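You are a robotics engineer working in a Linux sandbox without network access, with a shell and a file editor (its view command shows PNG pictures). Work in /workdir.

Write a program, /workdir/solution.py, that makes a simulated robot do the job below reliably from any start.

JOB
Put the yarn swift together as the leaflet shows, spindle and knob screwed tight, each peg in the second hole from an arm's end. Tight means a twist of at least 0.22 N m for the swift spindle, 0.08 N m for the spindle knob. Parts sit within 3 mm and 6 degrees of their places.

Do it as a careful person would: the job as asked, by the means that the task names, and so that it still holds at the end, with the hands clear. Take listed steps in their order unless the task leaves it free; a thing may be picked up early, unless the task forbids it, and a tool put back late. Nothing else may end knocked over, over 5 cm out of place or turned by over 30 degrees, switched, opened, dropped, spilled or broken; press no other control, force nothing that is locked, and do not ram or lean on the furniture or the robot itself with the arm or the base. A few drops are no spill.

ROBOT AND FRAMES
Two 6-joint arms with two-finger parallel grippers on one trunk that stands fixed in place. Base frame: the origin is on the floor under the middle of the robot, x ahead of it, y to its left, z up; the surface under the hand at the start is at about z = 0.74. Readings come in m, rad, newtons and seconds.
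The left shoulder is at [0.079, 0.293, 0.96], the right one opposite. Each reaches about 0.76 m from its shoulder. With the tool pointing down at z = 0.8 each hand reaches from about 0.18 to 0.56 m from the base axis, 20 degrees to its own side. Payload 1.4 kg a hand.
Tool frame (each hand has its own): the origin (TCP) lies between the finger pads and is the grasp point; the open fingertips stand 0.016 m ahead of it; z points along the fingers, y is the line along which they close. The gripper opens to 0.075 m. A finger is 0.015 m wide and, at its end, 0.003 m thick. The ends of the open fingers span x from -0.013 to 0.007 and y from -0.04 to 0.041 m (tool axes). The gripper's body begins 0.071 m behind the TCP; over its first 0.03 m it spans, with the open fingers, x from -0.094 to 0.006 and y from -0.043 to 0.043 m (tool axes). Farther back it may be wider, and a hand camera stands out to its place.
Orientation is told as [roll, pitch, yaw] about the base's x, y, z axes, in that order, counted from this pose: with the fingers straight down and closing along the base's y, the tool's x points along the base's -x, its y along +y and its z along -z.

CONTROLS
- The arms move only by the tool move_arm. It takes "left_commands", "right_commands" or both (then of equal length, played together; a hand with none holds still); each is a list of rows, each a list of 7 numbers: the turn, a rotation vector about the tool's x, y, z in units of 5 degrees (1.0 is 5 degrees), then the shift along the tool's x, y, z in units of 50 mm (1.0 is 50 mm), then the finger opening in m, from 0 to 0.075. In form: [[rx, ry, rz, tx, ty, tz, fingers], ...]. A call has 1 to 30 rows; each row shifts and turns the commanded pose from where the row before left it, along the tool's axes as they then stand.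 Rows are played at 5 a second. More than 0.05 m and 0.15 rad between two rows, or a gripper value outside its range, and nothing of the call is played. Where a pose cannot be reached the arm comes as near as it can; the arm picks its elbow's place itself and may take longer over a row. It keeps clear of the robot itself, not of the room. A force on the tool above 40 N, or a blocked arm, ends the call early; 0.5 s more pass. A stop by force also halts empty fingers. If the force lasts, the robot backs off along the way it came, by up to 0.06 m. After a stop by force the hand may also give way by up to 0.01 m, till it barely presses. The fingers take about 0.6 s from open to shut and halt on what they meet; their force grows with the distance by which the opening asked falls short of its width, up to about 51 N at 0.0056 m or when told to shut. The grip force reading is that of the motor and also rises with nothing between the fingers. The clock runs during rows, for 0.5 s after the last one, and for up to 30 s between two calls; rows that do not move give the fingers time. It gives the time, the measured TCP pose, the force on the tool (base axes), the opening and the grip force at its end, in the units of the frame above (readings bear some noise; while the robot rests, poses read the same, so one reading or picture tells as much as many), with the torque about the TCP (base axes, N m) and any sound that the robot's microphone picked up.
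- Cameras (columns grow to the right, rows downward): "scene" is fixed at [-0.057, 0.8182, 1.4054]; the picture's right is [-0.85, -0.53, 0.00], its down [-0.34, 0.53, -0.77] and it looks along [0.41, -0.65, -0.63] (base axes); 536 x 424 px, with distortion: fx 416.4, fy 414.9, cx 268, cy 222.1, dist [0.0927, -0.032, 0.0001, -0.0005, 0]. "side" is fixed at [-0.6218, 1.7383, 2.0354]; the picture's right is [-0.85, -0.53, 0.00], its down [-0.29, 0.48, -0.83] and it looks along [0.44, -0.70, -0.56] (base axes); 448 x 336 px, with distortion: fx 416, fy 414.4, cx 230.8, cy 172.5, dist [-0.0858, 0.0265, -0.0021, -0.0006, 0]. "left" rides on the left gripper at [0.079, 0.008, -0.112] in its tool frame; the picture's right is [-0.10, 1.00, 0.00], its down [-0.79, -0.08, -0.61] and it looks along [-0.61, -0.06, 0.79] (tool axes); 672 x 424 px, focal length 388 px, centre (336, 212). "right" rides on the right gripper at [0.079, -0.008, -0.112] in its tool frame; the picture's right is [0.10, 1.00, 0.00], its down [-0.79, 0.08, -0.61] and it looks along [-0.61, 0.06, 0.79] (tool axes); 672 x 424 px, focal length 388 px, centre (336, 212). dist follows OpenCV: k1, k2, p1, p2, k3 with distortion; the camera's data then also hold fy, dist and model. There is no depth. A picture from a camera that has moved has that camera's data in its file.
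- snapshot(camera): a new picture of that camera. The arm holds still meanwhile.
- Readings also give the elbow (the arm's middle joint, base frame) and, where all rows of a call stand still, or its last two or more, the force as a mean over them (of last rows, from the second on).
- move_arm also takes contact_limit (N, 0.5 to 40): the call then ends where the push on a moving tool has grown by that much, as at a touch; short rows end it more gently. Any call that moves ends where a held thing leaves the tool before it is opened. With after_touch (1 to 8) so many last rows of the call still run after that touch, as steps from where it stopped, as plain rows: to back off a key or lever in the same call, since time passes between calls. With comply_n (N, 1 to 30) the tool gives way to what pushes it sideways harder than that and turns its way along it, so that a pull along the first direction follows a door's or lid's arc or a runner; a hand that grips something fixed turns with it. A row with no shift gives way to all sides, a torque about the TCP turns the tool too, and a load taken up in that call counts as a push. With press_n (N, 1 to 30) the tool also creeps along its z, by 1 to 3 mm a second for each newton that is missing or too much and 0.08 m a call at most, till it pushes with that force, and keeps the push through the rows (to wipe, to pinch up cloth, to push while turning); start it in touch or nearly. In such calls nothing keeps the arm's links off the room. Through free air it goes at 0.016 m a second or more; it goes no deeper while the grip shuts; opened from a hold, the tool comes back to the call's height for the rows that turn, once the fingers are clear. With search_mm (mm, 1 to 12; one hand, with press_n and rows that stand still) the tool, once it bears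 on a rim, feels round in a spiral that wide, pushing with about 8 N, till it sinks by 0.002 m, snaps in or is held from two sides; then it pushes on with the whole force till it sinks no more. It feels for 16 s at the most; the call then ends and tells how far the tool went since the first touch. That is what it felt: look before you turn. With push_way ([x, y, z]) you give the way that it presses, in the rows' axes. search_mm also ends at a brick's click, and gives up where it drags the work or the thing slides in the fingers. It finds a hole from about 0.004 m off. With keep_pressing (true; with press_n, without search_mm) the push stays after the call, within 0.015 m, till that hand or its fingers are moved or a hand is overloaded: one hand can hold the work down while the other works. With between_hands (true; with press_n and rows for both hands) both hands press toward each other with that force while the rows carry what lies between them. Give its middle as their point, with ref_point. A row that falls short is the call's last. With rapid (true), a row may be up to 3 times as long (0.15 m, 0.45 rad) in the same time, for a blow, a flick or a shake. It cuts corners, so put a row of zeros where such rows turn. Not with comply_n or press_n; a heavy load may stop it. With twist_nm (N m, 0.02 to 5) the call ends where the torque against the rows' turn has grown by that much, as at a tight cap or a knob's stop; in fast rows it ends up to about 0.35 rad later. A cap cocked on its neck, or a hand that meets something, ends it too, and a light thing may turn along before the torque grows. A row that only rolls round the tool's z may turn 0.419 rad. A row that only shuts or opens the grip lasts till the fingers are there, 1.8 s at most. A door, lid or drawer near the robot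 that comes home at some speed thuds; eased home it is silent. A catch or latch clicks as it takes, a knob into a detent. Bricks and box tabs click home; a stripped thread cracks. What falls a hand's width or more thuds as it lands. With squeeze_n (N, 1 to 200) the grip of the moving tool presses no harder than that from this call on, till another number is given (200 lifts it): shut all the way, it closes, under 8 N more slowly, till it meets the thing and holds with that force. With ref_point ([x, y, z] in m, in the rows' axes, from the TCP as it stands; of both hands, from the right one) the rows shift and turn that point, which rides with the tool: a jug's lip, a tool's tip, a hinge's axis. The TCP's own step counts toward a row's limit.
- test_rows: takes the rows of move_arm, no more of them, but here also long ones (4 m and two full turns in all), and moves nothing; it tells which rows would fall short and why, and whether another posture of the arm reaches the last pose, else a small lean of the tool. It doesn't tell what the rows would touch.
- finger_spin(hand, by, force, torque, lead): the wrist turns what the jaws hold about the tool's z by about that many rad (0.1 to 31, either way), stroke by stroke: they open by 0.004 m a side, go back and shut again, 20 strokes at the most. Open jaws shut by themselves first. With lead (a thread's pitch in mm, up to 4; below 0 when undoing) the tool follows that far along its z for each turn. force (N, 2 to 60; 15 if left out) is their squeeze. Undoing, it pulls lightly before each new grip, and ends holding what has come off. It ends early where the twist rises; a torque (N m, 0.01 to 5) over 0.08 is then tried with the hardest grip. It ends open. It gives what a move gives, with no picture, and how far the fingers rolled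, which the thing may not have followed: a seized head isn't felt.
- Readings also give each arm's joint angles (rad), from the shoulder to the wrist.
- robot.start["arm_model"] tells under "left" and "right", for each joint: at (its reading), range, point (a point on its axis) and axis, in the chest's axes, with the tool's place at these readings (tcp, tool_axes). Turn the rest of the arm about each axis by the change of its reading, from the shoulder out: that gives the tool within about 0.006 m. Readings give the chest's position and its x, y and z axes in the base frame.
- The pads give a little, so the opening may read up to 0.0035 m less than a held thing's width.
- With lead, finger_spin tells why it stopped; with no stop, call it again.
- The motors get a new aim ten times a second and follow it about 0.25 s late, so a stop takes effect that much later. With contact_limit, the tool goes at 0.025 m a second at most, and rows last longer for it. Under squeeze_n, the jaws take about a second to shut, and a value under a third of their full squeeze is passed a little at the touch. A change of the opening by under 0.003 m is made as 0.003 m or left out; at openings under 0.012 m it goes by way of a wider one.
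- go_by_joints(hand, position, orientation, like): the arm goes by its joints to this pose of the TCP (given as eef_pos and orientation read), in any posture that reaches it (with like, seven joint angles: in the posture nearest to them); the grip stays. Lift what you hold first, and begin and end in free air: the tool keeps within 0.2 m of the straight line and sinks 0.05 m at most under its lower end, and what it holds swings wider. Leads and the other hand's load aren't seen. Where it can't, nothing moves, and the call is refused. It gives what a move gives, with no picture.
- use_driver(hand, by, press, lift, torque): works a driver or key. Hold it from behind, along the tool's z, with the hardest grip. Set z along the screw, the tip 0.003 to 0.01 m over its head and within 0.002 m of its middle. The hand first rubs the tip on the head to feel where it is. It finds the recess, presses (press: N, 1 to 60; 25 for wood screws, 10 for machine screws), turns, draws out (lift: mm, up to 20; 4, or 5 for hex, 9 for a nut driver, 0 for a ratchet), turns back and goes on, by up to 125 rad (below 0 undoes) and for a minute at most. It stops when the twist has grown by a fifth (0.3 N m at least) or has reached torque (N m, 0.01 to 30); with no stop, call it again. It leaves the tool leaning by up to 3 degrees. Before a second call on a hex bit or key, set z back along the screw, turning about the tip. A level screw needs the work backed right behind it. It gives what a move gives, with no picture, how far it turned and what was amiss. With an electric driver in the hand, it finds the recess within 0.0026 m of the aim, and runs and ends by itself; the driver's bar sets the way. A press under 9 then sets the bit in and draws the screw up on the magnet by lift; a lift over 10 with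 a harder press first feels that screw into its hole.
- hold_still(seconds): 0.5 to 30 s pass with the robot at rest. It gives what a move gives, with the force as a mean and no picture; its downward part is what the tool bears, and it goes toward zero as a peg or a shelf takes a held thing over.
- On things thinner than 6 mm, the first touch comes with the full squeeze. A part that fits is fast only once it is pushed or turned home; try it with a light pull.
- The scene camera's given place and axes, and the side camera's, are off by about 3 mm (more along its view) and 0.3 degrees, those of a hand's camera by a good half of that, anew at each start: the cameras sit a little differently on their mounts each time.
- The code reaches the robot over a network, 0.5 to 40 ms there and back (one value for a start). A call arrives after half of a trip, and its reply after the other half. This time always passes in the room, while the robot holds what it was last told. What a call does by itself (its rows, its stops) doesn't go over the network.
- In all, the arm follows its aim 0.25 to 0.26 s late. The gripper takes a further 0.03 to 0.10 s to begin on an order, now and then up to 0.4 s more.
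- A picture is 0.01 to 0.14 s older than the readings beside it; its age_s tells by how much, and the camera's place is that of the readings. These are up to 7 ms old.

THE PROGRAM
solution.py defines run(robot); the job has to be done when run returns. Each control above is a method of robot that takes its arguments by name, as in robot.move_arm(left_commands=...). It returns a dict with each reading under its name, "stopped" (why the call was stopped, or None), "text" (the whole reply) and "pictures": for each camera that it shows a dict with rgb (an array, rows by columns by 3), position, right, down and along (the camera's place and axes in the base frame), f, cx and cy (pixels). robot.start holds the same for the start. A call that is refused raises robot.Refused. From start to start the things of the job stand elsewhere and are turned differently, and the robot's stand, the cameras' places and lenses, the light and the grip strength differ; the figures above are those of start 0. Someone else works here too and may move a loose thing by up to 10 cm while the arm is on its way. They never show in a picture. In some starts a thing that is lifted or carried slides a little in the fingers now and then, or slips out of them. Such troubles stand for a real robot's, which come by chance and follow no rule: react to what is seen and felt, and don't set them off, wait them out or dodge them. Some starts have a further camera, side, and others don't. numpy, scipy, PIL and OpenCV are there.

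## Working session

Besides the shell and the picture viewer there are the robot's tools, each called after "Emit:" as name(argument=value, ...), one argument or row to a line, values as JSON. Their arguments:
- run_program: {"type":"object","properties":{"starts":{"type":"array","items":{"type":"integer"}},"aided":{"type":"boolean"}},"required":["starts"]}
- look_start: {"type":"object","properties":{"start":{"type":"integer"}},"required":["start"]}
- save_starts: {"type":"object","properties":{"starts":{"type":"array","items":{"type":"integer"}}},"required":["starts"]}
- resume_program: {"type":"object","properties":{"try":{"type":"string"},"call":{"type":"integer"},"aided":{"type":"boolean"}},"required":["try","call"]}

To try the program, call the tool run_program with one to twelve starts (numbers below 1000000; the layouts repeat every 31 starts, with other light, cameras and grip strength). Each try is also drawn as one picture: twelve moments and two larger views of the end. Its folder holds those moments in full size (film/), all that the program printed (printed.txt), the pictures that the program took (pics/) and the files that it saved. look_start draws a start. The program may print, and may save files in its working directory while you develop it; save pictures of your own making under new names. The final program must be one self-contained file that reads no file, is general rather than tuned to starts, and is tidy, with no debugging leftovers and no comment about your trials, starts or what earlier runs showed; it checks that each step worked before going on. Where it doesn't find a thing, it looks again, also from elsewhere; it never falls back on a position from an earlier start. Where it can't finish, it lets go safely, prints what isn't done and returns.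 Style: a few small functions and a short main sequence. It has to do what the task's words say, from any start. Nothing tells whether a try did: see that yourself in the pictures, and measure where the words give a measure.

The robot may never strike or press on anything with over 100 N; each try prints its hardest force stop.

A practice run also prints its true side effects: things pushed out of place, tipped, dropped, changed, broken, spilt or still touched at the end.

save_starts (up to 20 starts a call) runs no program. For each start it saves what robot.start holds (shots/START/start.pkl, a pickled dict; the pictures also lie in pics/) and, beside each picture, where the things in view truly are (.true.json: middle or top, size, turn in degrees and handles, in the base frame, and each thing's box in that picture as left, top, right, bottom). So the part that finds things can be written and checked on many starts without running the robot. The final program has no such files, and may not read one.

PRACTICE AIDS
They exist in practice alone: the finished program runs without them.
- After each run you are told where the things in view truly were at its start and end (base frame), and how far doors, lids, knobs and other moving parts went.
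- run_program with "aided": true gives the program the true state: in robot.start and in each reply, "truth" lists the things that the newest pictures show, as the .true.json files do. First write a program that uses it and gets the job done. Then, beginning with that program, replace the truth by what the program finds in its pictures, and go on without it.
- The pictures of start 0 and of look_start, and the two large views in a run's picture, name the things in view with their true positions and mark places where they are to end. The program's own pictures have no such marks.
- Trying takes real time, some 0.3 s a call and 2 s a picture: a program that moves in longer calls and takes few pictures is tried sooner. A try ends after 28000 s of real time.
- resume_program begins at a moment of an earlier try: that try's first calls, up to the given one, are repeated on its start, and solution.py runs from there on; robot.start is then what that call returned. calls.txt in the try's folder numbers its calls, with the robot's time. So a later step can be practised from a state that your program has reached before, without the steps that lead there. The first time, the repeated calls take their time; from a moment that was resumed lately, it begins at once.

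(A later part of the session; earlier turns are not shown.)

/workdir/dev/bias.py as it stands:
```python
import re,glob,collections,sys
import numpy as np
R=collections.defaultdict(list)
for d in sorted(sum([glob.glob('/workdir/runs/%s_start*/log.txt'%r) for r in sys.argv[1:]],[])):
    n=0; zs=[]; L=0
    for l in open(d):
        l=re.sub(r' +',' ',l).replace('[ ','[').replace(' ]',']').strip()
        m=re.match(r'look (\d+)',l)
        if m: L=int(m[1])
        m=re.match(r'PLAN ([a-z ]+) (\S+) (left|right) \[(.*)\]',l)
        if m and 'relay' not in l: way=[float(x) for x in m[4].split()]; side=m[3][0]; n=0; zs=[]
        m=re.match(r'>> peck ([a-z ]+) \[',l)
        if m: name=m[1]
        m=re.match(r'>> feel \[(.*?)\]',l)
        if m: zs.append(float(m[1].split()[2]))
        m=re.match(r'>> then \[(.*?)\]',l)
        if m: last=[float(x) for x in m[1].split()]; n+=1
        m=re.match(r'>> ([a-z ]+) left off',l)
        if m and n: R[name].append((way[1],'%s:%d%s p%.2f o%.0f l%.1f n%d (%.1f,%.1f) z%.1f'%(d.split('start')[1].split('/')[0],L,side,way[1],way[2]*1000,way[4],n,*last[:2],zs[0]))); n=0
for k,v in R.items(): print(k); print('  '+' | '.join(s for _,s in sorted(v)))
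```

Emit:
run_program(
  starts=[1,7,10,12,112,3,5,11,13,18,20,27],
  aided=true,
)

```text
start 1: the program ran to its end; ended at 1102 s after 774 calls; force stops 0; side effects: swift peg1 on the floor; swift peg2 is still touched; picture: runs/025_start1/film.png
truly, at the start (base frame, m): lower swift foot middle [0.4, 0.068, 0.752], turned -93.0 degrees; upper swift foot middle [0.505, 0.306, 0.752], turned -74.0 degrees; bearing ring middle [0.403, -0.183, 0.745], turned 141.0 degrees; swift arm middle [0.291, 0.282, 0.748], turned 104.0 degrees; swift arm middle [0.282, -0.192, 0.748], turned -83.0 degrees; yarn peg middle [0.541, -0.192, 0.805], turned -114.0 degrees; yarn peg middle [0.592, -0.214, 0.805], turned -114.0 degrees; yarn peg middle [0.519, -0.242, 0.805], turned -114.0 degrees; yarn peg middle [0.57, -0.265, 0.805], turned -114.0 degrees; swift spindle middle [0.556, 0.043, 0.757], turned 18.0 degrees; spindle knob middle [0.587, -0.043, 0.751], turned -170.0 degrees; red t-shirt middle [0.445, -0.77, 0.742], its own corners (two of the hem, then the upper outer ends) [[0.227, -0.637, 0.742], [0.254, -0.937, 0.743], [0.566, -0.99, 0.743], [0.525, -0.531, 0.743]], the middle of its top edge [0.624, -0.754, 0.742], 100% lying open
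truly, at the end (base frame, m): lower swift foot middle [0.4, 0.131, 0.752], turned -93.0 degrees; upper swift foot middle [0.4, 0.131, 0.752], turned -2.0 degrees; bearing ring middle [0.4, 0.131, 0.801], turned 114.0 degrees; swift arm middle [0.4, 0.131, 0.814], turned -161.0 degrees; swift arm middle [0.4, 0.131, 0.814], turned -71.0 degrees; yarn peg middle [0.148, 0.272, 0.008], turned -18.0 degrees; yarn peg middle [0.345, 0.242, 0.889], turned -67.0 degrees; yarn peg middle [0.447, -0.001, 0.857], turned -127.0 degrees; yarn peg middle [0.268, 0.085, 0.857], turned -118.0 degrees; swift spindle middle [0.4, 0.131, 0.789], turned 64.0 degrees; spindle knob middle [0.4, 0.131, 0.835], turned -89.0 degrees
the peg does not sit as it should; trying again
the right arm was stopped: it fell short; trying again
there is no place to set the peg down; trying again
there is no place to set the peg down; trying again
there is no place to set the peg down; trying again
there is no place to set the peg down; trying again
there is no place to set the peg down; trying again
there is no place to set the peg down; trying again
Not done: setting peg 3, setting peg 4, squaring the arms up
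there is no place to set the peg down; trying again
there is no place to set the peg down; trying again
there is no place to set the peg down; trying again
there is no place to set the peg down; trying again
there is no place to set the peg down; trying again
there is no place to set the peg down; trying again
there is no place to set the peg down; trying again
The hands could not be put away.

start 7: the program ran to its end; ended at 946 s after 682 calls; force stops 0; side effects: none; picture: runs/025_start7/film.png
truly, at the start (base frame, m): lower swift foot middle [0.386, 0.078, 0.752], turned -5.0 degrees; upper swift foot middle [0.471, 0.327, 0.752], turned 145.0 degrees; bearing ring middle [0.353, -0.047, 0.745], turned -10.0 degrees; swift arm middle [0.239, 0.34, 0.748], turned -82.0 degrees; swift arm middle [0.251, -0.18, 0.748], turned -98.0 degrees; yarn peg middle [0.443, -0.252, 0.805], turned -65.0 degrees; yarn peg middle [0.494, -0.228, 0.805], turned -65.0 degrees; yarn peg middle [0.467, -0.302, 0.805], turned -65.0 degrees; yarn peg middle [0.517, -0.278, 0.805], turned -65.0 degrees; swift spindle middle [0.498, -0.083, 0.757], turned -15.0 degrees; spindle knob middle [0.565, -0.011, 0.751], turned -7.0 degrees; red t-shirt middle [0.395, -0.77, 0.742], its own corners (two of the hem, then the upper outer ends) [[0.177, -0.637, 0.742], [0.204, -0.937, 0.743], [0.516, -0.99, 0.743], [0.475, -0.531, 0.743]], the middle of its top edge [0.574, -0.754, 0.742], 100% lying open; peg block middle [0.462, -0.227, 0.755], turned -65.0 degrees; leaflet middle [0.718, 0.019, 0.873], turned -88.0 degrees
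truly, at the end (base frame, m): lower swift foot middle [0.406, 0.127, 0.752], turned 14.0 degrees; upper swift foot middle [0.406, 0.127, 0.752], turned 105.0 degrees; bearing ring middle [0.406, 0.127, 0.801], turned -42.0 degrees; swift arm middle [0.406, 0.127, 0.814], turned 102.0 degrees; swift arm middle [0.406, 0.126, 0.814], turned 11.0 degrees; yarn peg middle [0.435, -0.01, 0.857], turned -60.0 degrees; yarn peg middle [0.376, 0.263, 0.857], turned 29.0 degrees; yarn peg middle [0.269, 0.099, 0.857], turned 58.0 degrees; yarn peg middle [0.543, 0.154, 0.857], turned -87.0 degrees; swift spindle middle [0.406, 0.127, 0.789], turned -142.0 degrees; spindle knob middle [0.406, 0.127, 0.835], turned 105.0 degrees; red t-shirt middle [0.395, -0.77, 0.742], its own corners (two of the hem, then the upper outer ends) [[0.177, -0.637, 0.742], [0.204, -0.937, 0.743], [0.516, -0.99, 0.743], [0.475, -0.531, 0.743]], the middle of its top edge [0.574, -0.754, 0.742], 100% lying open
the upper arm does not go in; trying again
The yarn swift is together.

start 10: the program ran to its end; ended at 1078 s after 705 calls; force stops 0; side effects: none; picture: runs/025_start10/film.png
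truly, at the start (base frame, m): lower swift foot middle [0.406, 0.128, 0.752], turned -2.0 degrees; upper swift foot middle [0.485, 0.336, 0.752], turned -148.0 degrees; bearing ring middle [0.22, 0.023, 0.745], turned -139.0 degrees; swift arm middle [0.261, 0.4, 0.748], turned 82.0 degrees; swift arm middle [0.334, -0.166, 0.748], turned -100.0 degrees; yarn peg middle [0.446, -0.192, 0.805], turned -82.0 degrees; yarn peg middle [0.501, -0.184, 0.805], turned -82.0 degrees; yarn peg middle [0.454, -0.246, 0.805], turned -82.0 degrees; yarn peg middle [0.509, -0.238, 0.805], turned -82.0 degrees; swift spindle middle [0.551, 0.017, 0.757], turned 57.0 degrees; spindle knob middle [0.47, -0.008, 0.751], turned -151.0 degrees; red t-shirt middle [0.395, -0.72, 0.742], its own corners (two of the hem, then the upper outer ends) [[0.177, -0.587, 0.742], [0.204, -0.887, 0.743], [0.516, -0.94, 0.743], [0.475, -0.481, 0.743]], the middle of its top edge [0.574, -0.704, 0.742], 100% lying open; peg block middle [0.472, -0.173, 0.755], turned -82.0 degrees; leaflet middle [0.734, 0.13, 0.873], turned -90.0 degrees
truly, at the end (base frame, m): lower swift foot middle [0.412, 0.173, 0.752], turned 45.0 degrees; upper swift foot middle [0.412, 0.173, 0.752], turned 135.0 degrees; bearing ring middle [0.411, 0.173, 0.801], turned -120.0 degrees; swift arm middle [0.411, 0.173, 0.814], turned 138.0 degrees; swift arm middle [0.411, 0.173, 0.814], turned -131.0 degrees; yarn peg middle [0.307, 0.266, 0.857], turned 168.0 degrees; yarn peg middle [0.516, 0.079, 0.857], turned -161.0 degrees; yarn peg middle [0.504, 0.278, 0.857], turned 137.0 degrees; yarn peg middle [0.319, 0.067, 0.857], turned -83.0 degrees; swift spindle middle [0.412, 0.173, 0.789], turned -174.0 degrees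; spindle knob middle [0.412, 0.173, 0.835], turned -63.0 degrees; red t-shirt middle [0.395, -0.72, 0.742], its own corners (two of the hem, then the upper outer ends) [[0.177, -0.587, 0.742], [0.204, -0.887, 0.743], [0.516, -0.94, 0.743], [0.475, -0.481, 0.743]], the middle of its top edge [0.574, -0.704, 0.742], 100% lying open
the spindle is not where it was; trying again
The yarn swift is together.

start 12: the program ran to its end; ended at 1003 s after 604 calls; force stops 0; side effects: none; picture: runs/025_start12/film.png
truly, at the start (base frame, m): lower swift foot middle [0.405, 0.13, 0.752], turned 0.0 degrees; upper swift foot middle [0.4, 0.428, 0.752], turned -93.0 degrees; bearing ring middle [0.464, 0.215, 0.745], turned -78.0 degrees; swift arm middle [0.234, 0.397, 0.748], turned -82.0 degrees; swift arm middle [0.312, -0.153, 0.748], turned -101.0 degrees; yarn peg middle [0.465, -0.157, 0.805], turned -90.0 degrees; yarn peg middle [0.521, -0.157, 0.805], turned -90.0 degrees; yarn peg middle [0.465, -0.212, 0.805], turned -90.0 degrees; yarn peg middle [0.521, -0.212, 0.805], turned -90.0 degrees; swift spindle middle [0.54, 0.077, 0.757], turned -95.0 degrees; spindle knob middle [0.475, -0.01, 0.751], turned -78.0 degrees; red t-shirt middle [0.395, -0.719, 0.742], its own corners (two of the hem, then the upper outer ends) [[0.178, -0.587, 0.742], [0.204, -0.887, 0.743], [0.516, -0.94, 0.743], [0.476, -0.481, 0.743]], the middle of its top edge [0.575, -0.704, 0.742], 100% lying open
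truly, at the end (base frame, m): lower swift foot middle [0.397, 0.166, 0.752], turned 14.0 degrees; upper swift foot middle [0.397, 0.166, 0.752], turned 104.0 degrees; bearing ring middle [0.397, 0.166, 0.801], turned -99.0 degrees; swift arm middle [0.397, 0.166, 0.814], turned 106.0 degrees; swift arm middle [0.397, 0.166, 0.814], turned 16.0 degrees; yarn peg middle [0.435, 0.031, 0.857], turned -61.0 degrees; yarn peg middle [0.531, 0.204, 0.857], turned -102.0 degrees; yarn peg middle [0.262, 0.128, 0.857], turned -15.0 degrees; yarn peg middle [0.359, 0.301, 0.857], turned -103.0 degrees; swift spindle middle [0.397, 0.166, 0.789], turned -82.0 degrees; spindle knob middle [0.397, 0.166, 0.835], turned -155.0 degrees; red t-shirt middle [0.395, -0.719, 0.742], its own corners (two of the hem, then the upper outer ends) [[0.178, -0.587, 0.742], [0.204, -0.887, 0.743], [0.516, -0.94, 0.743], [0.476, -0.481, 0.743]], the middle of its top edge [0.575, -0.704, 0.742], 100% lying open
the spindle is not where it was; trying again
The yarn swift is together.

start 112: the program crashed; ended at 1151 s after 728 calls; force stops 0; side effects: swift peg4 is still touched; picture: runs/025_start112/film.png
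truly, at the start (base frame, m): lower swift foot middle [0.498, 0.132, 0.752], turned -4.0 degrees; upper swift foot middle [0.504, 0.338, 0.752], turned -102.0 degrees; bearing ring middle [0.294, 0.139, 0.745], turned -146.0 degrees; swift arm middle [0.292, 0.376, 0.748], turned -82.0 degrees; swift arm middle [0.289, -0.118, 0.748], turned -78.0 degrees; yarn peg middle [0.558, -0.139, 0.805], turned -79.0 degrees; yarn peg middle [0.612, -0.128, 0.805], turned -79.0 degrees; yarn peg middle [0.568, -0.193, 0.805], turned -79.0 degrees; yarn peg middle [0.623, -0.182, 0.805], turned -79.0 degrees; swift spindle middle [0.612, 0.019, 0.757], turned 34.0 degrees; spindle knob middle [0.507, 0.041, 0.751], turned -15.0 degrees; red t-shirt middle [0.445, -0.72, 0.742], its own corners (two of the hem, then the upper outer ends) [[0.227, -0.587, 0.742], [0.254, -0.887, 0.743], [0.566, -0.94, 0.743], [0.525, -0.481, 0.743]], the middle of its top edge [0.624, -0.704, 0.742], 100% lying open; peg block middle [0.582, -0.118, 0.755], turned -79.0 degrees; leaflet middle [0.784, 0.13, 0.873], turned -90.0 degrees
truly, at the end (base frame, m): lower swift foot middle [0.382, 0.212, 0.752], turned -106.0 degrees; upper swift foot middle [0.382, 0.212, 0.752], turned -16.0 degrees; bearing ring middle [0.381, 0.212, 0.801], turned -101.0 degrees; swift arm middle [0.382, 0.213, 0.814], turned 29.0 degrees; swift arm middle [0.382, 0.213, 0.815], turned -61.0 degrees; yarn peg middle [0.504, 0.28, 0.857], turned -155.0 degrees; yarn peg middle [0.26, 0.144, 0.857], turned -164.0 degrees; yarn peg middle [0.315, 0.332, 0.867], turned -171.0 degrees; yarn peg middle [0.452, 0.089, 0.862], turned -65.0 degrees; swift spindle middle [0.382, 0.212, 0.789], turned 82.0 degrees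; spindle knob middle [0.382, 0.212, 0.835], turned 43.0 degrees; peg block middle [0.578, -0.12, 0.755], turned -81.0 degrees; leaflet middle [0.784, 0.13, 0.873], turned -90.0 degrees
Traceback (most recent call last):
  File "solution.py", line 2020, in run
    persist(bench, *to_do[0][1:])
    ~~~~~~~^^^^^^^^^^^^^^^^^^^^^^
  File "solution.py", line 1978, in persist
    return step(bench, *details)
  File "solution.py", line 1937, in set_peg
    mount(bench, peg, hole)
    ~~~~~^^^^^^^^^^^^^^^^^^
  File "solution.py", line 1859, in mount
    fit(bench, hand, joint)
    ~~~^^^^^^^^^^^^^^^^^^^^
  File "solution.py", line 1751, in plug
    if min(fit.sunk, fit.place[2] + 1.5) < -0.8 and norm(fit.place[:2]) < 6 and fit.push_home():
                                                                                ~~~~~~~~~~~~~^^
  File "solution.py", line 1689, in push_home
    self.play(*[[(u, v, h), (np.cos(2 * k), np.sin(2 * k)), (0, 0, -0.7 * (k > 0 or not stuck))] for k, h in enumerate(heights)],
    ~~~~~~~~~^^^^^^^^^^^^^^^^^^^^^^^^^^^^^^^^^^^^^^^^^^^^^^^^^^^^^^^^^^^^^^^^^^^^^^^^^^^^^^^^^^^^^^^^^^^^^^^^^^^^^^^^^^^^^^^^^^^^
  File "solution.py", line 1630, in play
    self.hand.play([command(*step) for step in steps])
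    ~~~~~~~~~~~~~~^^^^^^^^^^^^^^^^^^^^^^^^^^^^^^^^^^^^
  File "solution.py", line 748, in play
    self.note(self.robot.move_arm(**{self.name + "_commands": rows}, **options))
              ~~~~~~~~~~~~~~~~~~~^^^^^^^^^^^^^^^^^^^^^^^^^^^^^^^^^^^^^^^^^^^^^^
  File "solution.py", line 2118, in g
    if s.t>TMAX: raise RuntimeError('dev abort')
                 ^^^^^^^^^^^^^^^^^^^^^^^^^^^^^^^
RuntimeError: dev abort

start 3: the program ran to its end; ended at 815 s after 559 calls; force stops 0; side effects: none; picture: runs/025_start3/film.png
truly, at the start (base frame, m): lower swift foot middle [0.455, 0.13, 0.752], turned 0.0 degrees; upper swift foot middle [0.491, 0.3, 0.752], turned -151.0 degrees; bearing ring middle [0.473, -0.021, 0.745], turned 69.0 degrees; swift arm middle [0.289, 0.375, 0.748], turned -85.0 degrees; swift arm middle [0.265, -0.064, 0.748], turned -91.0 degrees; yarn peg middle [0.439, -0.213, 0.805], turned -101.0 degrees; yarn peg middle [0.494, -0.224, 0.805], turned -101.0 degrees; yarn peg middle [0.428, -0.267, 0.805], turned -101.0 degrees; yarn peg middle [0.483, -0.278, 0.805], turned -101.0 degrees; swift spindle middle [0.611, 0.053, 0.757], turned 131.0 degrees; spindle knob middle [0.571, -0.054, 0.751], turned -144.0 degrees; peg block middle [0.469, -0.203, 0.755], turned -101.0 degrees
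truly, at the end (base frame, m): lower swift foot middle [0.443, 0.187, 0.752], turned 28.0 degrees; upper swift foot middle [0.443, 0.187, 0.752], turned 119.0 degrees; swift arm middle [0.443, 0.187, 0.814], turned 120.0 degrees; swift arm middle [0.443, 0.187, 0.814], turned 30.0 degrees; yarn peg middle [0.565, 0.256, 0.857], turned -103.0 degrees; yarn peg middle [0.374, 0.308, 0.857], turned -118.0 degrees; yarn peg middle [0.321, 0.118, 0.857], turned -61.0 degrees; yarn peg middle [0.512, 0.065, 0.857], turned -120.0 degrees; swift spindle middle [0.443, 0.187, 0.789], turned -130.0 degrees; spindle knob middle [0.443, 0.187, 0.835], turned -84.0 degrees; red t-shirt middle [0.445, -0.72, 0.742], its own corners (two of the hem, then the upper outer ends) [[0.227, -0.587, 0.742], [0.254, -0.887, 0.743], [0.566, -0.94, 0.743], [0.525, -0.481, 0.743]], the middle of its top edge [0.624, -0.704, 0.742], 100% lying open
the right arm was stopped: it fell short; trying again
The yarn swift is together.

start 5: the program ran to its end; ended at 879 s after 640 calls; force stops 0; side effects: none; picture: runs/025_start5/film.png
truly, at the start (base frame, m): lower swift foot middle [0.519, 0.373, 0.752], turned -69.0 degrees; upper swift foot middle [0.396, 0.479, 0.752], turned -94.0 degrees; bearing ring middle [0.313, 0.179, 0.745], turned -167.0 degrees; swift arm middle [0.242, 0.496, 0.748], turned 71.0 degrees; swift arm middle [0.244, 0.031, 0.748], turned -94.0 degrees; yarn peg middle [0.392, -0.071, 0.805], turned -72.0 degrees; yarn peg middle [0.445, -0.054, 0.805], turned -72.0 degrees; yarn peg middle [0.409, -0.124, 0.805], turned -72.0 degrees; yarn peg middle [0.462, -0.107, 0.805], turned -72.0 degrees; swift spindle middle [0.45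, 0.035, 0.795], turned -176.0 degrees; spindle knob middle [0.432, 0.096, 0.751], turned 49.0 degrees; red t-shirt middle [0.395, -0.569, 0.742], its own corners (two of the hem, then the upper outer ends) [[0.178, -0.437, 0.742], [0.204, -0.737, 0.743], [0.516, -0.79, 0.743], [0.476, -0.331, 0.743]], the middle of its top edge [0.574, -0.554, 0.742], 100% lying open; peg block middle [0.414, -0.049, 0.755], turned -72.0 degrees; leaflet middle [0.709, 0.284, 0.873], turned -90.0 degrees
truly, at the end (base frame, m): lower swift foot middle [0.432, 0.25, 0.752], turned 59.0 degrees; upper swift foot middle [0.432, 0.25, 0.752], turned 149.0 degrees; bearing ring middle [0.432, 0.25, 0.801], turned -156.0 degrees; swift arm middle [0.432, 0.25, 0.814], turned -34.0 degrees; swift arm middle [0.432, 0.25, 0.814], turned 56.0 degrees; yarn peg middle [0.353, 0.135, 0.857], turned -64.0 degrees; yarn peg middle [0.549, 0.172, 0.857], turned -49.0 degrees; yarn peg middle [0.511, 0.366, 0.857], turned 12.0 degrees; yarn peg middle [0.316, 0.328, 0.857], turned -35.0 degrees; swift spindle middle [0.432, 0.25, 0.789], turned 87.0 degrees; spindle knob middle [0.432, 0.25, 0.835], turned 63.0 degrees; red t-shirt middle [0.395, -0.569, 0.742], its own corners (two of the hem, then the upper outer ends) [[0.178, -0.437, 0.742], [0.204, -0.737, 0.743], [0.516, -0.79, 0.743], [0.476, -0.331, 0.743]], the middle of its top edge [0.574, -0.554, 0.742], 100% lying open
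the left arm was stopped: it fell short; trying again
The yarn swift is together.

start 11: the program ran to its end; ended at 860 s after 561 calls; force stops 0; side effects: none; picture: runs/025_start11/film.png
truly, at the start (base frame, m): lower swift foot middle [0.405, 0.13, 0.752], turned 0.0 degrees; upper swift foot middle [0.421, 0.408, 0.752], turned -93.0 degrees; bearing ring middle [0.43, -0.289, 0.745], turned 88.0 degrees; swift arm middle [0.285, 0.368, 0.748], turned -89.0 degrees; swift arm middle [0.266, -0.156, 0.748], turned -101.0 degrees; yarn peg middle [0.473, -0.145, 0.805], turned -103.0 degrees; yarn peg middle [0.528, -0.157, 0.805], turned -103.0 degrees; yarn peg middle [0.462, -0.198, 0.805], turned -103.0 degrees; yarn peg middle [0.516, -0.21, 0.805], turned -103.0 degrees; swift spindle middle [0.596, -0.059, 0.757], turned -51.0 degrees; spindle knob middle [0.502, 0.045, 0.751], turned -106.0 degrees; peg block middle [0.504, -0.136, 0.755], turned -103.0 degrees; leaflet middle [0.734, 0.13, 0.873], turned -90.0 degrees
truly, at the end (base frame, m): lower swift foot middle [0.407, 0.141, 0.752], turned 15.0 degrees; upper swift foot middle [0.407, 0.141, 0.752], turned 105.0 degrees; swift arm middle [0.408, 0.141, 0.814], turned 103.0 degrees; swift arm middle [0.408, 0.141, 0.814], turned 13.0 degrees; yarn peg middle [0.271, 0.11, 0.857], turned -64.0 degrees; yarn peg middle [0.544, 0.172, 0.857], turned -136.0 degrees; yarn peg middle [0.439, 0.005, 0.857], turned -81.0 degrees; yarn peg middle [0.376, 0.278, 0.857], turned -122.0 degrees; swift spindle middle [0.407, 0.141, 0.789], turned -81.0 degrees; spindle knob middle [0.407, 0.141, 0.835], turned -79.0 degrees; red t-shirt middle [0.395, -0.72, 0.742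], its own corners (two of the hem, then the upper outer ends) [[0.177, -0.587, 0.742], [0.204, -0.887, 0.743], [0.516, -0.94, 0.743], [0.475, -0.481, 0.743]], the middle of its top edge [0.574, -0.704, 0.742], 100% lying open
The yarn swift is together.

start 13: the program ran to its end; ended at 1076 s after 686 calls; force stops 0; side effects: none; picture: runs/025_start13/film.png
truly, at the start (base frame, m): lower swift foot middle [0.429, 0.232, 0.752], turned -4.0 degrees; upper swift foot middle [0.429, 0.414, 0.752], turned 57.0 degrees; bearing ring middle [0.269, -0.146, 0.745], turned 158.0 degrees; swift arm middle [0.229, 0.467, 0.748], turned -97.0 degrees; swift arm middle [0.354, -0.017, 0.748], turned -96.0 degrees; yarn peg middle [0.491, -0.099, 0.805], turned -86.0 degrees; yarn peg middle [0.547, -0.095, 0.805], turned -86.0 degrees; yarn peg middle [0.495, -0.154, 0.805], turned -86.0 degrees; yarn peg middle [0.551, -0.15, 0.805], turned -86.0 degrees; swift spindle middle [0.556, 0.116, 0.757], turned -120.0 degrees; spindle knob middle [0.44, 0.094, 0.751], turned 44.0 degrees; red t-shirt middle [0.395, -0.619, 0.742], its own corners (two of the hem, then the upper outer ends) [[0.178, -0.487, 0.742], [0.204, -0.787, 0.743], [0.516, -0.84, 0.743], [0.476, -0.381, 0.743]], the middle of its top edge [0.574, -0.604, 0.742], 100% lying open; peg block middle [0.518, -0.082, 0.755], turned -86.0 degrees; leaflet middle [0.712, 0.203, 0.873], turned -89.0 degrees
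truly, at the end (base frame, m): lower swift foot middle [0.459, 0.167, 0.752], turned 3.0 degrees; upper swift foot middle [0.459, 0.167, 0.752], turned -86.0 degrees; bearing ring middle [0.459, 0.167, 0.801], turned 135.0 degrees; swift arm middle [0.459, 0.167, 0.814], turned 100.0 degrees; swift arm middle [0.459, 0.167, 0.814], turned -171.0 degrees; yarn peg middle [0.482, 0.029, 0.857], turned -115.0 degrees; yarn peg middle [0.596, 0.189, 0.86], turned -116.0 degrees; yarn peg middle [0.32, 0.145, 0.854], turned -160.0 degrees; yarn peg middle [0.351, -0.172, 0.748], turned 11.0 degrees; swift spindle middle [0.459, 0.167, 0.789], turned 25.0 degrees; spindle knob middle [0.459, 0.167, 0.835], turned 167.0 degrees; red t-shirt middle [0.395, -0.619, 0.742], its own corners (two of the hem, then the upper outer ends) [[0.178, -0.487, 0.742], [0.204, -0.787, 0.743], [0.516, -0.84, 0.743], [0.476, -0.381, 0.743]], the middle of its top edge [0.574, -0.604, 0.742], 100% lying open
the right arm was stopped: it fell short; trying again
the left arm was stopped: it fell short; trying again
the lower arm is not where it was; trying again
the lower arm is not where it was; trying again
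the lower arm is not where it was; trying again
the lower arm is not where it was; trying again
the lower arm is not where it was; trying again
Not done: setting peg 4, squaring the arms up

start 18: the program ran to its end; ended at 905 s after 640 calls; force stops 0; side effects: none; picture: runs/025_start18/film.png
truly, at the start (base frame, m): lower swift foot middle [0.357, 0.18, 0.752], turned -2.0 degrees; upper swift foot middle [0.417, 0.399, 0.752], turned -57.0 degrees; bearing ring middle [0.495, -0.162, 0.745], turned 56.0 degrees; swift arm middle [0.234, 0.445, 0.748], turned -102.0 degrees; swift arm middle [0.272, -0.103, 0.748], turned -81.0 degrees; yarn peg middle [0.364, -0.151, 0.805], turned -92.0 degrees; yarn peg middle [0.42, -0.153, 0.805], turned -92.0 degrees; yarn peg middle [0.362, -0.206, 0.805], turned -92.0 degrees; yarn peg middle [0.418, -0.208, 0.805], turned -92.0 degrees; swift spindle middle [0.485, -0.032, 0.757], turned 153.0 degrees; spindle knob middle [0.474, 0.078, 0.751], turned -2.0 degrees; peg block middle [0.393, -0.137, 0.755], turned -92.0 degrees; leaflet middle [0.719, 0.106, 0.873], turned -86.0 degrees
truly, at the end (base frame, m): lower swift foot middle [0.389, 0.214, 0.752], turned -5.0 degrees; upper swift foot middle [0.39, 0.214, 0.752], turned -95.0 degrees; bearing ring middle [0.39, 0.214, 0.801], turned 20.0 degrees; swift arm middle [0.389, 0.214, 0.814], turned 82.0 degrees; swift arm middle [0.389, 0.214, 0.814], turned -7.0 degrees; yarn peg middle [0.528, 0.198, 0.857], turned -95.0 degrees; yarn peg middle [0.408, 0.353, 0.857], turned 22.0 degrees; yarn peg middle [0.371, 0.076, 0.857], turned -128.0 degrees; yarn peg middle [0.25, 0.231, 0.857], turned -110.0 degrees; swift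 spindle middle [0.389, 0.214, 0.789], turned -149.0 degrees; spindle knob middle [0.389, 0.214, 0.835], turned 170.0 degrees; red t-shirt middle [0.395, -0.67, 0.742], its own corners (two of the hem, then the upper outer ends) [[0.177, -0.537, 0.742], [0.204, -0.837, 0.743], [0.516, -0.89, 0.743], [0.475, -0.431, 0.743]], the middle of its top edge [0.574, -0.654, 0.742], 100% lying open
the feet do not go into each other; trying again
The yarn swift is together.

start 20: the program ran to its end; ended at 1011 s after 709 calls; force stops 0; side effects: swift peg3 is still touched; picture: runs/025_start20/film.png
truly, at the start (base frame, m): lower swift foot middle [0.411, 0.145, 0.752], turned 1.0 degrees; upper swift foot middle [0.398, 0.37, 0.752], turned -119.0 degrees; bearing ring middle [0.517, 0.048, 0.745], turned 65.0 degrees; swift arm middle [0.204, 0.327, 0.748], turned -89.0 degrees; swift arm middle [0.27, -0.144, 0.748], turned -96.0 degrees; yarn peg middle [0.388, -0.17, 0.805], turned -78.0 degrees; yarn peg middle [0.442, -0.158, 0.805], turned -78.0 degrees; yarn peg middle [0.399, -0.224, 0.805], turned -78.0 degrees; yarn peg middle [0.454, -0.212, 0.805], turned -78.0 degrees; swift spindle middle [0.542, -0.066, 0.756], turned -95.0 degrees; spindle knob middle [0.368, 0.075, 0.751], turned -165.0 degrees; peg block middle [0.412, -0.149, 0.755], turned -78.0 degrees; red t-shirt middle [0.395, -0.72, 0.742], its own corners (two of the hem, then the upper outer ends) [[0.177, -0.587, 0.742], [0.204, -0.887, 0.743], [0.516, -0.94, 0.743], [0.475, -0.481, 0.743]], the middle of its top edge [0.574, -0.704, 0.742], 100% lying open; leaflet middle [0.702, 0.089, 0.873], turned -87.0 degrees
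truly, at the end (base frame, m): lower swift foot middle [0.419, 0.149, 0.752], turned -3.0 degrees; upper swift foot middle [0.419, 0.149, 0.752], turned 87.0 degrees; bearing ring middle [0.419, 0.15, 0.801], turned 137.0 degrees; swift arm middle [0.419, 0.15, 0.814], turned -122.0 degrees; swift arm middle [0.419, 0.149, 0.814], turned -33.0 degrees; yarn peg middle [0.493, 0.268, 0.857], turned 14.0 degrees; yarn peg middle [0.301, 0.226, 0.857], turned -51.0 degrees; yarn peg middle [0.527, 0.063, 0.908], turned -115.0 degrees; yarn peg middle [0.344, 0.031, 0.857], turned -91.0 degrees; swift spindle middle [0.419, 0.149, 0.789], turned -14.0 degrees; spindle knob middle [0.419, 0.149, 0.835], turned 27.0 degrees; leaflet middle [0.702, 0.089, 0.873], turned -87.0 degrees; peg block middle [0.409, -0.149, 0.755], turned -80.0 degrees
the right arm was stopped: it fell short; trying again
there is no place to set the peg down; trying again
there is no place to set the peg down; trying again
there is no place to set the peg down; trying again
there is no place to set the peg down; trying again
there is no place to set the peg down; trying again
there is no place to set the peg down; trying again
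Not done: setting peg 4, squaring the arms up
there is no place to set the peg down; trying again
there is no place to set the peg down; trying again
there is no place to set the peg down; trying again
there is no place to set the peg down; trying again
there is no place to set the peg down; trying again
there is no place to set the peg down; trying again
there is no place to set the peg down; trying again
The hands could not be put away.

start 27: the program ran to its end; ended at 1035 s after 673 calls; force stops 0; side effects: none; picture: runs/025_start27/film.png
truly, at the start (base frame, m): lower swift foot middle [0.416, 0.189, 0.752], turned 174.0 degrees; upper swift foot middle [0.581, 0.361, 0.752], turned 48.0 degrees; bearing ring middle [0.291, 0.08, 0.745], turned -165.0 degrees; swift arm middle [0.373, 0.464, 0.748], turned -72.0 degrees; swift arm middle [0.367, -0.074, 0.748], turned -96.0 degrees; yarn peg middle [0.45, -0.169, 0.805], turned -92.0 degrees; yarn peg middle [0.506, -0.171, 0.805], turned -92.0 degrees; yarn peg middle [0.448, -0.224, 0.805], turned -92.0 degrees; yarn peg middle [0.504, -0.226, 0.805], turned -92.0 degrees; swift spindle middle [0.548, -0.044, 0.757], turned 179.0 degrees; spindle knob middle [0.514, 0.081, 0.751], turned 112.0 degrees; peg block middle [0.479, -0.155, 0.755], turned -92.0 degrees; red t-shirt middle [0.495, -0.669, 0.742], its own corners (two of the hem, then the upper outer ends) [[0.278, -0.537, 0.742], [0.304, -0.837, 0.743], [0.616, -0.89, 0.743], [0.576, -0.431, 0.743]], the middle of its top edge [0.675, -0.654, 0.742], 100% lying open
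truly, at the end (base frame, m): lower swift foot middle [0.5, 0.182, 0.752], turned -58.0 degrees; upper swift foot middle [0.5, 0.182, 0.752], turned 32.0 degrees; bearing ring middle [0.501, 0.182, 0.801], turned 119.0 degrees; swift arm middle [0.5, 0.182, 0.814], turned -151.0 degrees; swift arm middle [0.5, 0.182, 0.814], turned 119.0 degrees; yarn peg middle [0.622, 0.251, 0.857], turned -48.0 degrees; yarn peg middle [0.432, 0.304, 0.857], turned -50.0 degrees; yarn peg middle [0.569, 0.06, 0.857], turned -27.0 degrees; yarn peg middle [0.378, 0.113, 0.857], turned -93.0 degrees; swift spindle middle [0.5, 0.182, 0.789], turned 136.0 degrees; spindle knob middle [0.5, 0.182, 0.835], turned -99.0 degrees; red t-shirt middle [0.495, -0.669, 0.742], its own corners (two of the hem, then the upper outer ends) [[0.278, -0.537, 0.742], [0.304, -0.837, 0.743], [0.616, -0.89, 0.743], [0.576, -0.431, 0.743]], the middle of its top edge [0.675, -0.654, 0.742], 100% lying open
the lower arm is not where it was; trying again
the right arm was stopped: it fell short; trying again
the right arm was stopped: it fell short; trying again
the peg finds nothing to rest on; trying again
the right arm was stopped: stopped in row 18 (right hand): the held thing left the tool; the commanded pose is now the measured one; trying again
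the lower arm is not where it was; trying again
the arms can't be turned; trying again
the arms can't be turned; trying again
Not done: setting peg 4, squaring the arms up
```

```bash
cd /workdir && cp -r src bak/src_025 && python3 dev/st.py 025 2>&1 | cut -c1-900; python3 dev/bias.py 025 | cut -c1-220
```

```text
# 1  survey@59/L8|R s1@102/L18|X s2@125/L25|Rf..........f......H s3@250/L57| s4@380/L70|f..HHHH s5@427/L83|f..HHH s6@468/L95|f..HHHHH.H.H.HH s7@532/L116|f......H s8@578/L130| s9@706/L142|f.HHHHH.H.HHHHH.H.H.H.H.H.H.Hf.H.H.H.H.H.H.H.H s10@870/L196|f.HHHHH.HHHHH.HHHHH <L222 peg does not sit as it should> !!L227 heard: thud, thud f.HHHHH.HHHHH.HHH s11@1026/L245|f.H..H... <L259 right arm was stopped: it fell sho> <L259 is no place to set the peg down> <L259 "> <L259 "> <L259 "> <L259 "> <L259 "> <L259 "> <L259 "> <L259 "> <L259 "> <L259 "> <L259 "> <L259 ">
# 3  survey@39/L5| s1@59/L10|X s2@83/L17|f....H s3@118/L29| s4@244/L43|f.HHHHH s5@287/L56|f....HHH s6@338/L70|f...HHH s7@377/L83|f...H s8@417/L94| s9@547/L106|f.HH s10@586/L116|f.H.HHHH <L129 right arm was stopped: it fell sho>f..H.H s11@666/L138|f.H.H.H.H s12@731/L153|f..H s13@777/L163|T s14@809/L168|
# 5  survey@33/L5| s1@58/L10|X s2@82/L17|f....H s3@120/L29| s4@252/L42|f...HHHH s5@290/L56|f...HHH s6@328/L69|f..HHHH s7@370/L82|f...H s8@410/L93| s9@531/L105|f.HH s10@568/L115|f.HHHHH.H s11@608/L130|f.HHHHH.HHHHH.H s12@666/L151|f.HHHHH.HHHHH.HHHHH.HHHHH.HHHHH.HHH <L191 left arm was stopped: it fell shor>f.HHHHH.HHHHH.H s13@851/L209|T s14@874/L214|
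# 7  survey@43/L5| s1@62/L10|X s2@84/L17|Rf..H s3@164/L32| s4@291/L45|f...HHHH s5@328/L59|f..HHHHH s6@376/L73|f..........HHHHHf..........f..........f..........f.......... <L148 upper arm does not go in>f..HHH s7@613/L160|f..H s8@650/L170| s9@763/L182|f.HH s10@804/L192|f.HHHHH.H s11@847/L207|f.HHHHH s12@885/L220|f..H.HHH s13@926/L234| s14@940/L235|
# 10  survey@40/L5| s1@59/L10|X s2@81/L17| <L19 spindle is not where it was>Rf.H s3@189/L34| s4@317/L47|f..HHHH s5@351/L60|f..HHH s6@388/L72|f..........f.HHH s7@459/L96|f.H s8@491/L105| s9@607/L117|ff.HHHHH.H s10@679/L133|f.H.H.HHH s11@726/L148|f.H.....H.H s12@782/L165|Tf.HHHHH.HHHHH.HHHHH.HHHHH.HHHHH.HHHHH.HHHHH.HHHHH.HH.Hf.H.H s13@1043/L235|T s14@1072/L240|
# 11  survey@117/L12| s1@135/L17|X s2@163/L24|Rf...H s3@220/L35| s4@344/L48|f..HHHHH s5@391/L62|f.HHH s6@435/L73|f...HHH s7@475/L86|f...H s8@512/L97| s9@632/L109|f.H.H.H.H s10@681/L124|f.H s11@709/L133|f.H.H.H.H s12@765/L148|f.HHHHH.HHHHH.HH s13@833/L170|T s14@854/L175|
# 12  survey@127/L12|RR s1@218/L27|X s2@247/L34|R <L35 spindle is not where it was>Rf..H s3@353/L51| s4@467/L64|f.....HHHHH s5@513/L81|f.HHH s6@549/L92|f..HHHHH s7@593/L106|f.....H s8@663/L119| s9@796/L132|f.HH s10@833/L142|f.HHHHH.H.H s11@882/L159|f.H.H s12@925/L170|f.H s13@964/L179|T s14@997/L184|
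# 13  survey@48/L6|R s1@106/L16|X s2@130/L23|f....H s3@170/L35| s4@270/L48|f...HHHH s5@313/L62|f..HHH s6@353/L74|ff..HHHH s7@402/L88|f...H s8@456/L99| s9@561/L111|f.H.H.H.H.H.H s10@625/L130|f.HHHHH.HHHH s11@683/L148|ff.H s12@720/L158|f...H..H <L171 right arm was stopped: it fell sho>f.HHHHH.HHHHH.HHHHH.HHHHH..HHHHH.HHHHH.HHHHH.HHHHH.HHHHH <L234 left arm was stopped: it fell shor>f....... <L244 lower arm is not where it was> <L245 "> <L246 "> <L247 "> <L248 ">
# 18  survey@52/L6| s1@69/L11|XXXX <L26 feet do not go into each other>XX s2@138/L33|f...HH s3@174/L45| s4@309/L59|f.H..HHH s5@358/L73|f..HHHHH s6@412/L87|f..HHH s7@448/L99|f...H s8@487/L110| s9@609/L123|f.HHHHH.HHHHH.HHHHH.H.H s10@700/L152|f.HH s11@748/L162|f.H s12@791/L171|f.HHHHH.HHHHH.HHHHH.H s13@878/L198|T s14@900/L203|
# 20  survey@58/L6|R s1@86/L11|XX s2@118/L20|Rf..HH s3@205/L36| s4@336/L49|f.HHHH s5@370/L61|Rf.HHH s6@417/L72|f..........f........HHHHH..f..........f.........HHHHH.HHHH s7@608/L142|f.H s8@639/L151| s9@756/L163|f.HHHHH.H s10@808/L178|f.H.H.H.H s11@849/L193|f.HHHHH.HHHHH.HHHHH.H s12@936/L220|f.H.H.H <L232 right arm was stopped: it fell sho> <L232 is no place to set the peg down> <L232 "> <L232 "> <L232 "> <L232 "> <L232 "> <L232 "> <L232 "> <L232 "> <L232 "> <L232 "> <L232 "> <L232 ">
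# 27  survey@57/L7|R <L8 lower arm is not where it was>R s1@119/L20|X s2@145/L27|f.H s3@173/L36| s4@304/L49|f.HHHH s5@340/L61|f..HHHHH s6@384/L75|f...HHH s7@428/L88|f.H s8@461/L97| s9@594/L109|ff..H.H.H s10@650/L124|f.H.HHHHH.H s11@711/L141|f.H.H s12@750/L152|f.H.H.H..H <L167 right arm was stopped: it fell sho>f.HHHHH.HH <L184 ">ffff <L195 peg finds nothing to rest on> !!L195 left the tool; the commanded pose  <L195 right arm was stopped: stopped in > !!L195 left the tool; the commanded pose RT <L201 lower arm is not where it was>R <L202 arms can't be turned>R <L202 ">
# 112  survey@45/L6|R s1@90/L16|XX s2@121/L26|Rf..HH s3@197/L42| s4@321/L55|f.HHHHH s5@360/L68|f..HHHHH s6@401/L82|f..HHH s7@439/L94|f...H s8@475/L105| s9@598/L117|f.H.HHHH.HHH.HHH.HHH.HHH.H..HHHH.f.HHHHH.HHHHH.HHHHH.HH s10@848/L180|f.H.H.HH s11@891/L194|f..H.H..H s12@933/L209|Tf.HHHHH.HHHHH.HHHHH.HHHHH.
spindle
  1:57l p-0.70 o-10 l0.0 n16 (3.2,-0.6) z0.2 | 13:35l p0.60 o-10 l-0.2 n4 (0.8,0.6) z5.8 | 5:29l p0.60 o0 l0.0 n4 (0.4,-1.0) z0.1 | 10:34l p0.70 o-10 l0.0 n1 (0.5,0.7) z0.4 | 18:45l p0.70 o-10 l0.0 n3 (-0.0,-0.3) z1.1 | 
ring
  10:60l p0.00 o0 l0.0 n2 (-0.1,-0.3) z-1.2 | 12:81l p0.00 o0 l0.0 n5 (-0.6,-0.4) z-1.0 | 112:68l p0.15 o0 l0.0 n1 (-0.2,0.4) z-1.1 | 13:62l p0.15 o0 l0.0 n3 (-0.3,-0.1) z-1.9 | 27:61l p0.15 o0 l0.0 n1 (-0.4,-0.2) z-0.3 
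lower arm
  12:92l p0.00 o70 l0.0 n1 (0.3,0.6) z0.3 | 3:70l p0.00 o30 l0.0 n4 (0.4,0.0) z-0.3 | 5:69l p0.00 o30 l0.0 n3 (-0.0,-0.3) z-1.5 | 10:72l p0.15 o30 l0.0 n2 (-0.1,0.2) z-0.9 | 11:73l p0.15 o30 l0.0 n1 (0.5,-0.5) z-0.9 | 13
upper arm
  112:94l p0.30 o40 l0.0 n2 (1.1,0.2) z-0.5 | 18:99l p0.30 o40 l0.0 n2 (0.1,-0.1) z-0.5 | 20:142l p0.30 o40 l0.0 n40 (0.5,0.7) z-0.4 | 27:88l p0.30 o40 l0.0 n3 (0.7,0.2) z-0.3 | 3:83l p0.30 o40 l0.0 n3 (0.2,-0.0) z-0.2 |
knob
  13:99l p0.00 o0 l0.0 n3 (-0.3,-0.3) z0.2 | 18:110l p0.00 o0 l0.0 n3 (-0.1,0.7) z-0.3 | 20:151l p0.00 o0 l0.0 n1 (0.3,0.3) z-0.4 | 5:93l p0.00 o0 l0.0 n3 (0.1,-0.1) z0.2 | 11:97l p0.15 o0 l0.0 n3 (-0.4,0.5) z0.7 | 10:10
peg
  10:133r p0.30 o0 l0.0 n2 (-1.0,0.2) z-3.0 | 10:235r p0.30 o0 l0.0 n12 (0.8,-0.4) z-0.2 | 112:180r p0.30 o0 l0.0 n14 (4.0,0.9) z-1.3 | 11:124r p0.30 o0 l0.0 n4 (-1.3,-0.1) z0.8 | 11:133r p0.30 o0 l0.0 n1 (-0.3,-0.3) z0.
```

```bash
cd /workdir && for s in 1 3 5 13 20 27; do echo "== $s"; grep -B4 "TROUBLE.*fell short" runs/025_start$s/log.txt | cut -c1-330; done
```

```text
== 1
 look 259 right Uarm(-0,0,-0|1.0) Larm peg Lfoot.
>>   then [-2.4  0.5  0. ] -0.7
   #749 1072.3s r 8r  [0.3478, 0.2635, 0.8799] F [0.2, 1.9, -0.5] M [0.05, 0.02, -0.02] g 0.0129 54 right hand out of reach, approached as far as the arm can: row 1 (row 1: the arm is stretched; short by 0.004 m and 0.0 rad)
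   #750 1073.1s r go_by_joints {'position': [0.3478, 0.2635, 0.8799], 'orientation': [-0.059, -0.706, 0.831], 'like': [1.15, 1.279, 0.0, 0.304, 0.892, 1.833, 0.25]} [0.3468, 0.2637, 0.8812] F [-0.4, -1.9, 0.3] M [0.02, 0.0, -0.02] g 0.0129 54 
TROUBLE set_peg the right arm was stopped: it fell short
== 3
 look 129 right Larm(1,0,1|4.0) Uarm(-0,-0,0|0.7) Lfoot spindle ring. knob Ufoot peg
>> home [2.  0.7 0.7] -14.0 -3.8
   #456 636.7s r 9r  [0.544, 0.0775, 0.8759] F [-2.8, -2.1, 0.2] M [0.05, 0.01, -0.06] g 0.0128 52 right hand out of reach, approached as far as the arm can: row 1 (row 1: the arm is stretched; short by 0.005 m and 0.017 rad)
   #457 637.5s r go_by_joints {'position': [0.544, 0.0775, 0.8759], 'orientation': [0.121, -0.644, 0.881], 'like': [0.602, 1.19, 0.0, 0.471, 0.881, 1.288, -0.23]} [0.5437, 0.0784, 0.8779] F [-2.5, -1.5, 0.2] M [0.02, -0.02, 0.02] g 0.0128 52 
TROUBLE set_peg the right arm was stopped: it fell short
== 5
 look 191 left Uarm(-0,-0,-0|0.7) Ufoot Larm Lfoot spindle peg peg ring. knob block. peg peg
>> home [1.5 1.1 0.7] -14.0 -4.9
   #583 796.8s l 9r  [0.3657, 0.3761, 0.8683] F [-1.3, -0.7, 2.6] M [0.02, 0.01, 0.0] g 0.0125 60 left hand out of reach, approached as far as the arm can: row 3 (row 3: joint 6 at its end (1 is at the shoulder); short by 0.004 m and 0.035 rad)
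   #584 797.6s l go_by_joints {'position': [0.3657, 0.3761, 0.8683], 'orientation': [0.14, -0.703, -1.541], 'like': [-0.487, 0.339, 0.0, 1.943, 1.068, 0.881, -2.051]} [0.3659, 0.3759, 0.8692] F [0.0, 1.4, 1.2] M [0.05, 0.02, 0.0] g 0.0125 60 
TROUBLE set_peg the left arm was stopped: it fell short
== 13
 look 171 right Larm(-0,0,-0|1.0) peg Uarm
>> home [-0.3  0.8 -0. ] -14.0 -1.2
   #507 770.6s r 8r  [0.3103, 0.337, 0.8728] F [0.4, -0.3, 1.1] M [0.04, -0.01, 0.0] g 0.0134 52 right hand out of reach, approached as far as the arm can: row 1 (row 1: the arm is stretched; short by 0.017 m and 0.017 rad)
   #508 771.3s r go_by_joints {'position': [0.3103, 0.337, 0.8728], 'orientation': [-0.103, -0.879, 1.333], 'like': [1.203, 1.353, 0.0, 0.291, 0.614, 1.573, -0.084]} [0.3124, 0.3386, 0.8781] F [0.0, -1.1, -0.2] M [0.01, -0.03, 0.02] g 0.0134 52 
TROUBLE set_peg the right arm was stopped: it fell short
--
 look 234 left peg Larm Ufoot.
>> home [-9.5  2.9 -0.4] -14.0 -4.5
   #645 957.2s l 2r  [0.2927, 0.3241, 0.8785] F [0.0, 1.2, -0.3] M [0.0, 0.0, -0.01] g 0.0109 52 left hand out of reach, approached as far as the arm can: row 2 (row 2: joint 4 at its end (1 is at the shoulder); short by 0.006 m and 0.017 rad)
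   #646 957.9s l go_by_joints {'position': [0.2927, 0.3241, 0.8785], 'orientation': [-0.087, 0.792, -0.628], 'like': [0.141, 0.763, 0.0, 1.607, 1.532, 1.827, -0.347]} [0.2926, 0.3246, 0.8784] F [0.2, 0.6, -0.4] M [-0.03, 0.0, 0.0] g 0.0109 52 
TROUBLE set_peg the left arm was stopped: it fell short
== 20
 look 232 right Uarm(1,-1,-1|0.7) Larm peg Lfoot. peg
>> home [0.2 1.5 0.7] -14.0 -1.6
   #684 981.7s r 8r  [0.5424, 0.0787, 0.8722] F [2.8, 0.8, 0.2] M [-0.02, -0.02, -0.03] g 0.0125 58 right hand out of reach, approached as far as the arm can: row 1 (row 1: the arm is stretched; short by 0.01 m and 0.017 rad)
   #685 982.4s r go_by_joints {'position': [0.5424, 0.0787, 0.8722], 'orientation': [0.12, -0.578, 0.551], 'like': [0.641, 1.255, 0.0, 0.34, 0.962, 1.499, 0.075]} [0.5427, 0.0781, 0.8705] F [-0.5, -2.2, -0.2] M [-0.01, -0.08, -0.02] g 0.0125 58 
TROUBLE set_peg the right arm was stopped: it fell short
== 27
 look 167 right Larm(2,1,1|2.2) peg(-0,-1,4|1.2) Uarm peg
>> home [-1.1 -2.1 -0.3] -14.0 0.9
   #572 807.4s r 8r  [0.2833, 0.349, 0.8817] F [-0.5, 0.2, 0.7] M [0.03, 0.02, -0.02] g 0.0133 53 right hand out of reach, approached as far as the arm can: row 1 (row 1: the arm is stretched; short by 0.009 m and 0.035 rad)
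   #573 808.2s r go_by_joints {'position': [0.2833, 0.349, 0.8817], 'orientation': [-0.11, -0.901, 1.341], 'like': [1.253, 1.314, 0.0, 0.346, 0.576, 1.611, -0.054]} [0.2819, 0.3501, 0.8802] F [-0.5, -0.4, -0.1] M [-0.01, -0.01, -0.01] g 0.0133 54 
TROUBLE set_peg the right arm was stopped: it fell short
--
 look 184 right Larm(-1,2,0|2.0) peg Uarm peg
>> home [  0.3  -0.4 -13.1] -14.0 -8.8
   #618 868.4s r 4r  [0.2954, 0.3678, 0.8742] F [-0.8, -1.8, -0.2] M [-0.01, -0.03, -0.05] g 0.0133 54 right hand out of reach, approached as far as the arm can: row 1 (row 1: the arm is stretched; short by 0.004 m and 0.017 rad)
   #619 869.2s r go_by_joints {'position': [0.2954, 0.3678, 0.8742], 'orientation': [-0.08, -1.02, 1.133], 'like': [1.274, 1.374, 0.0, 0.333, 0.426, 1.772, 0.075]} [0.2955, 0.3681, 0.8744] F [0.5, 0.5, 0.1] M [-0.01, 0.04, 0.01] g 0.0133 54 
TROUBLE set_peg the right arm was stopped: it fell short
```

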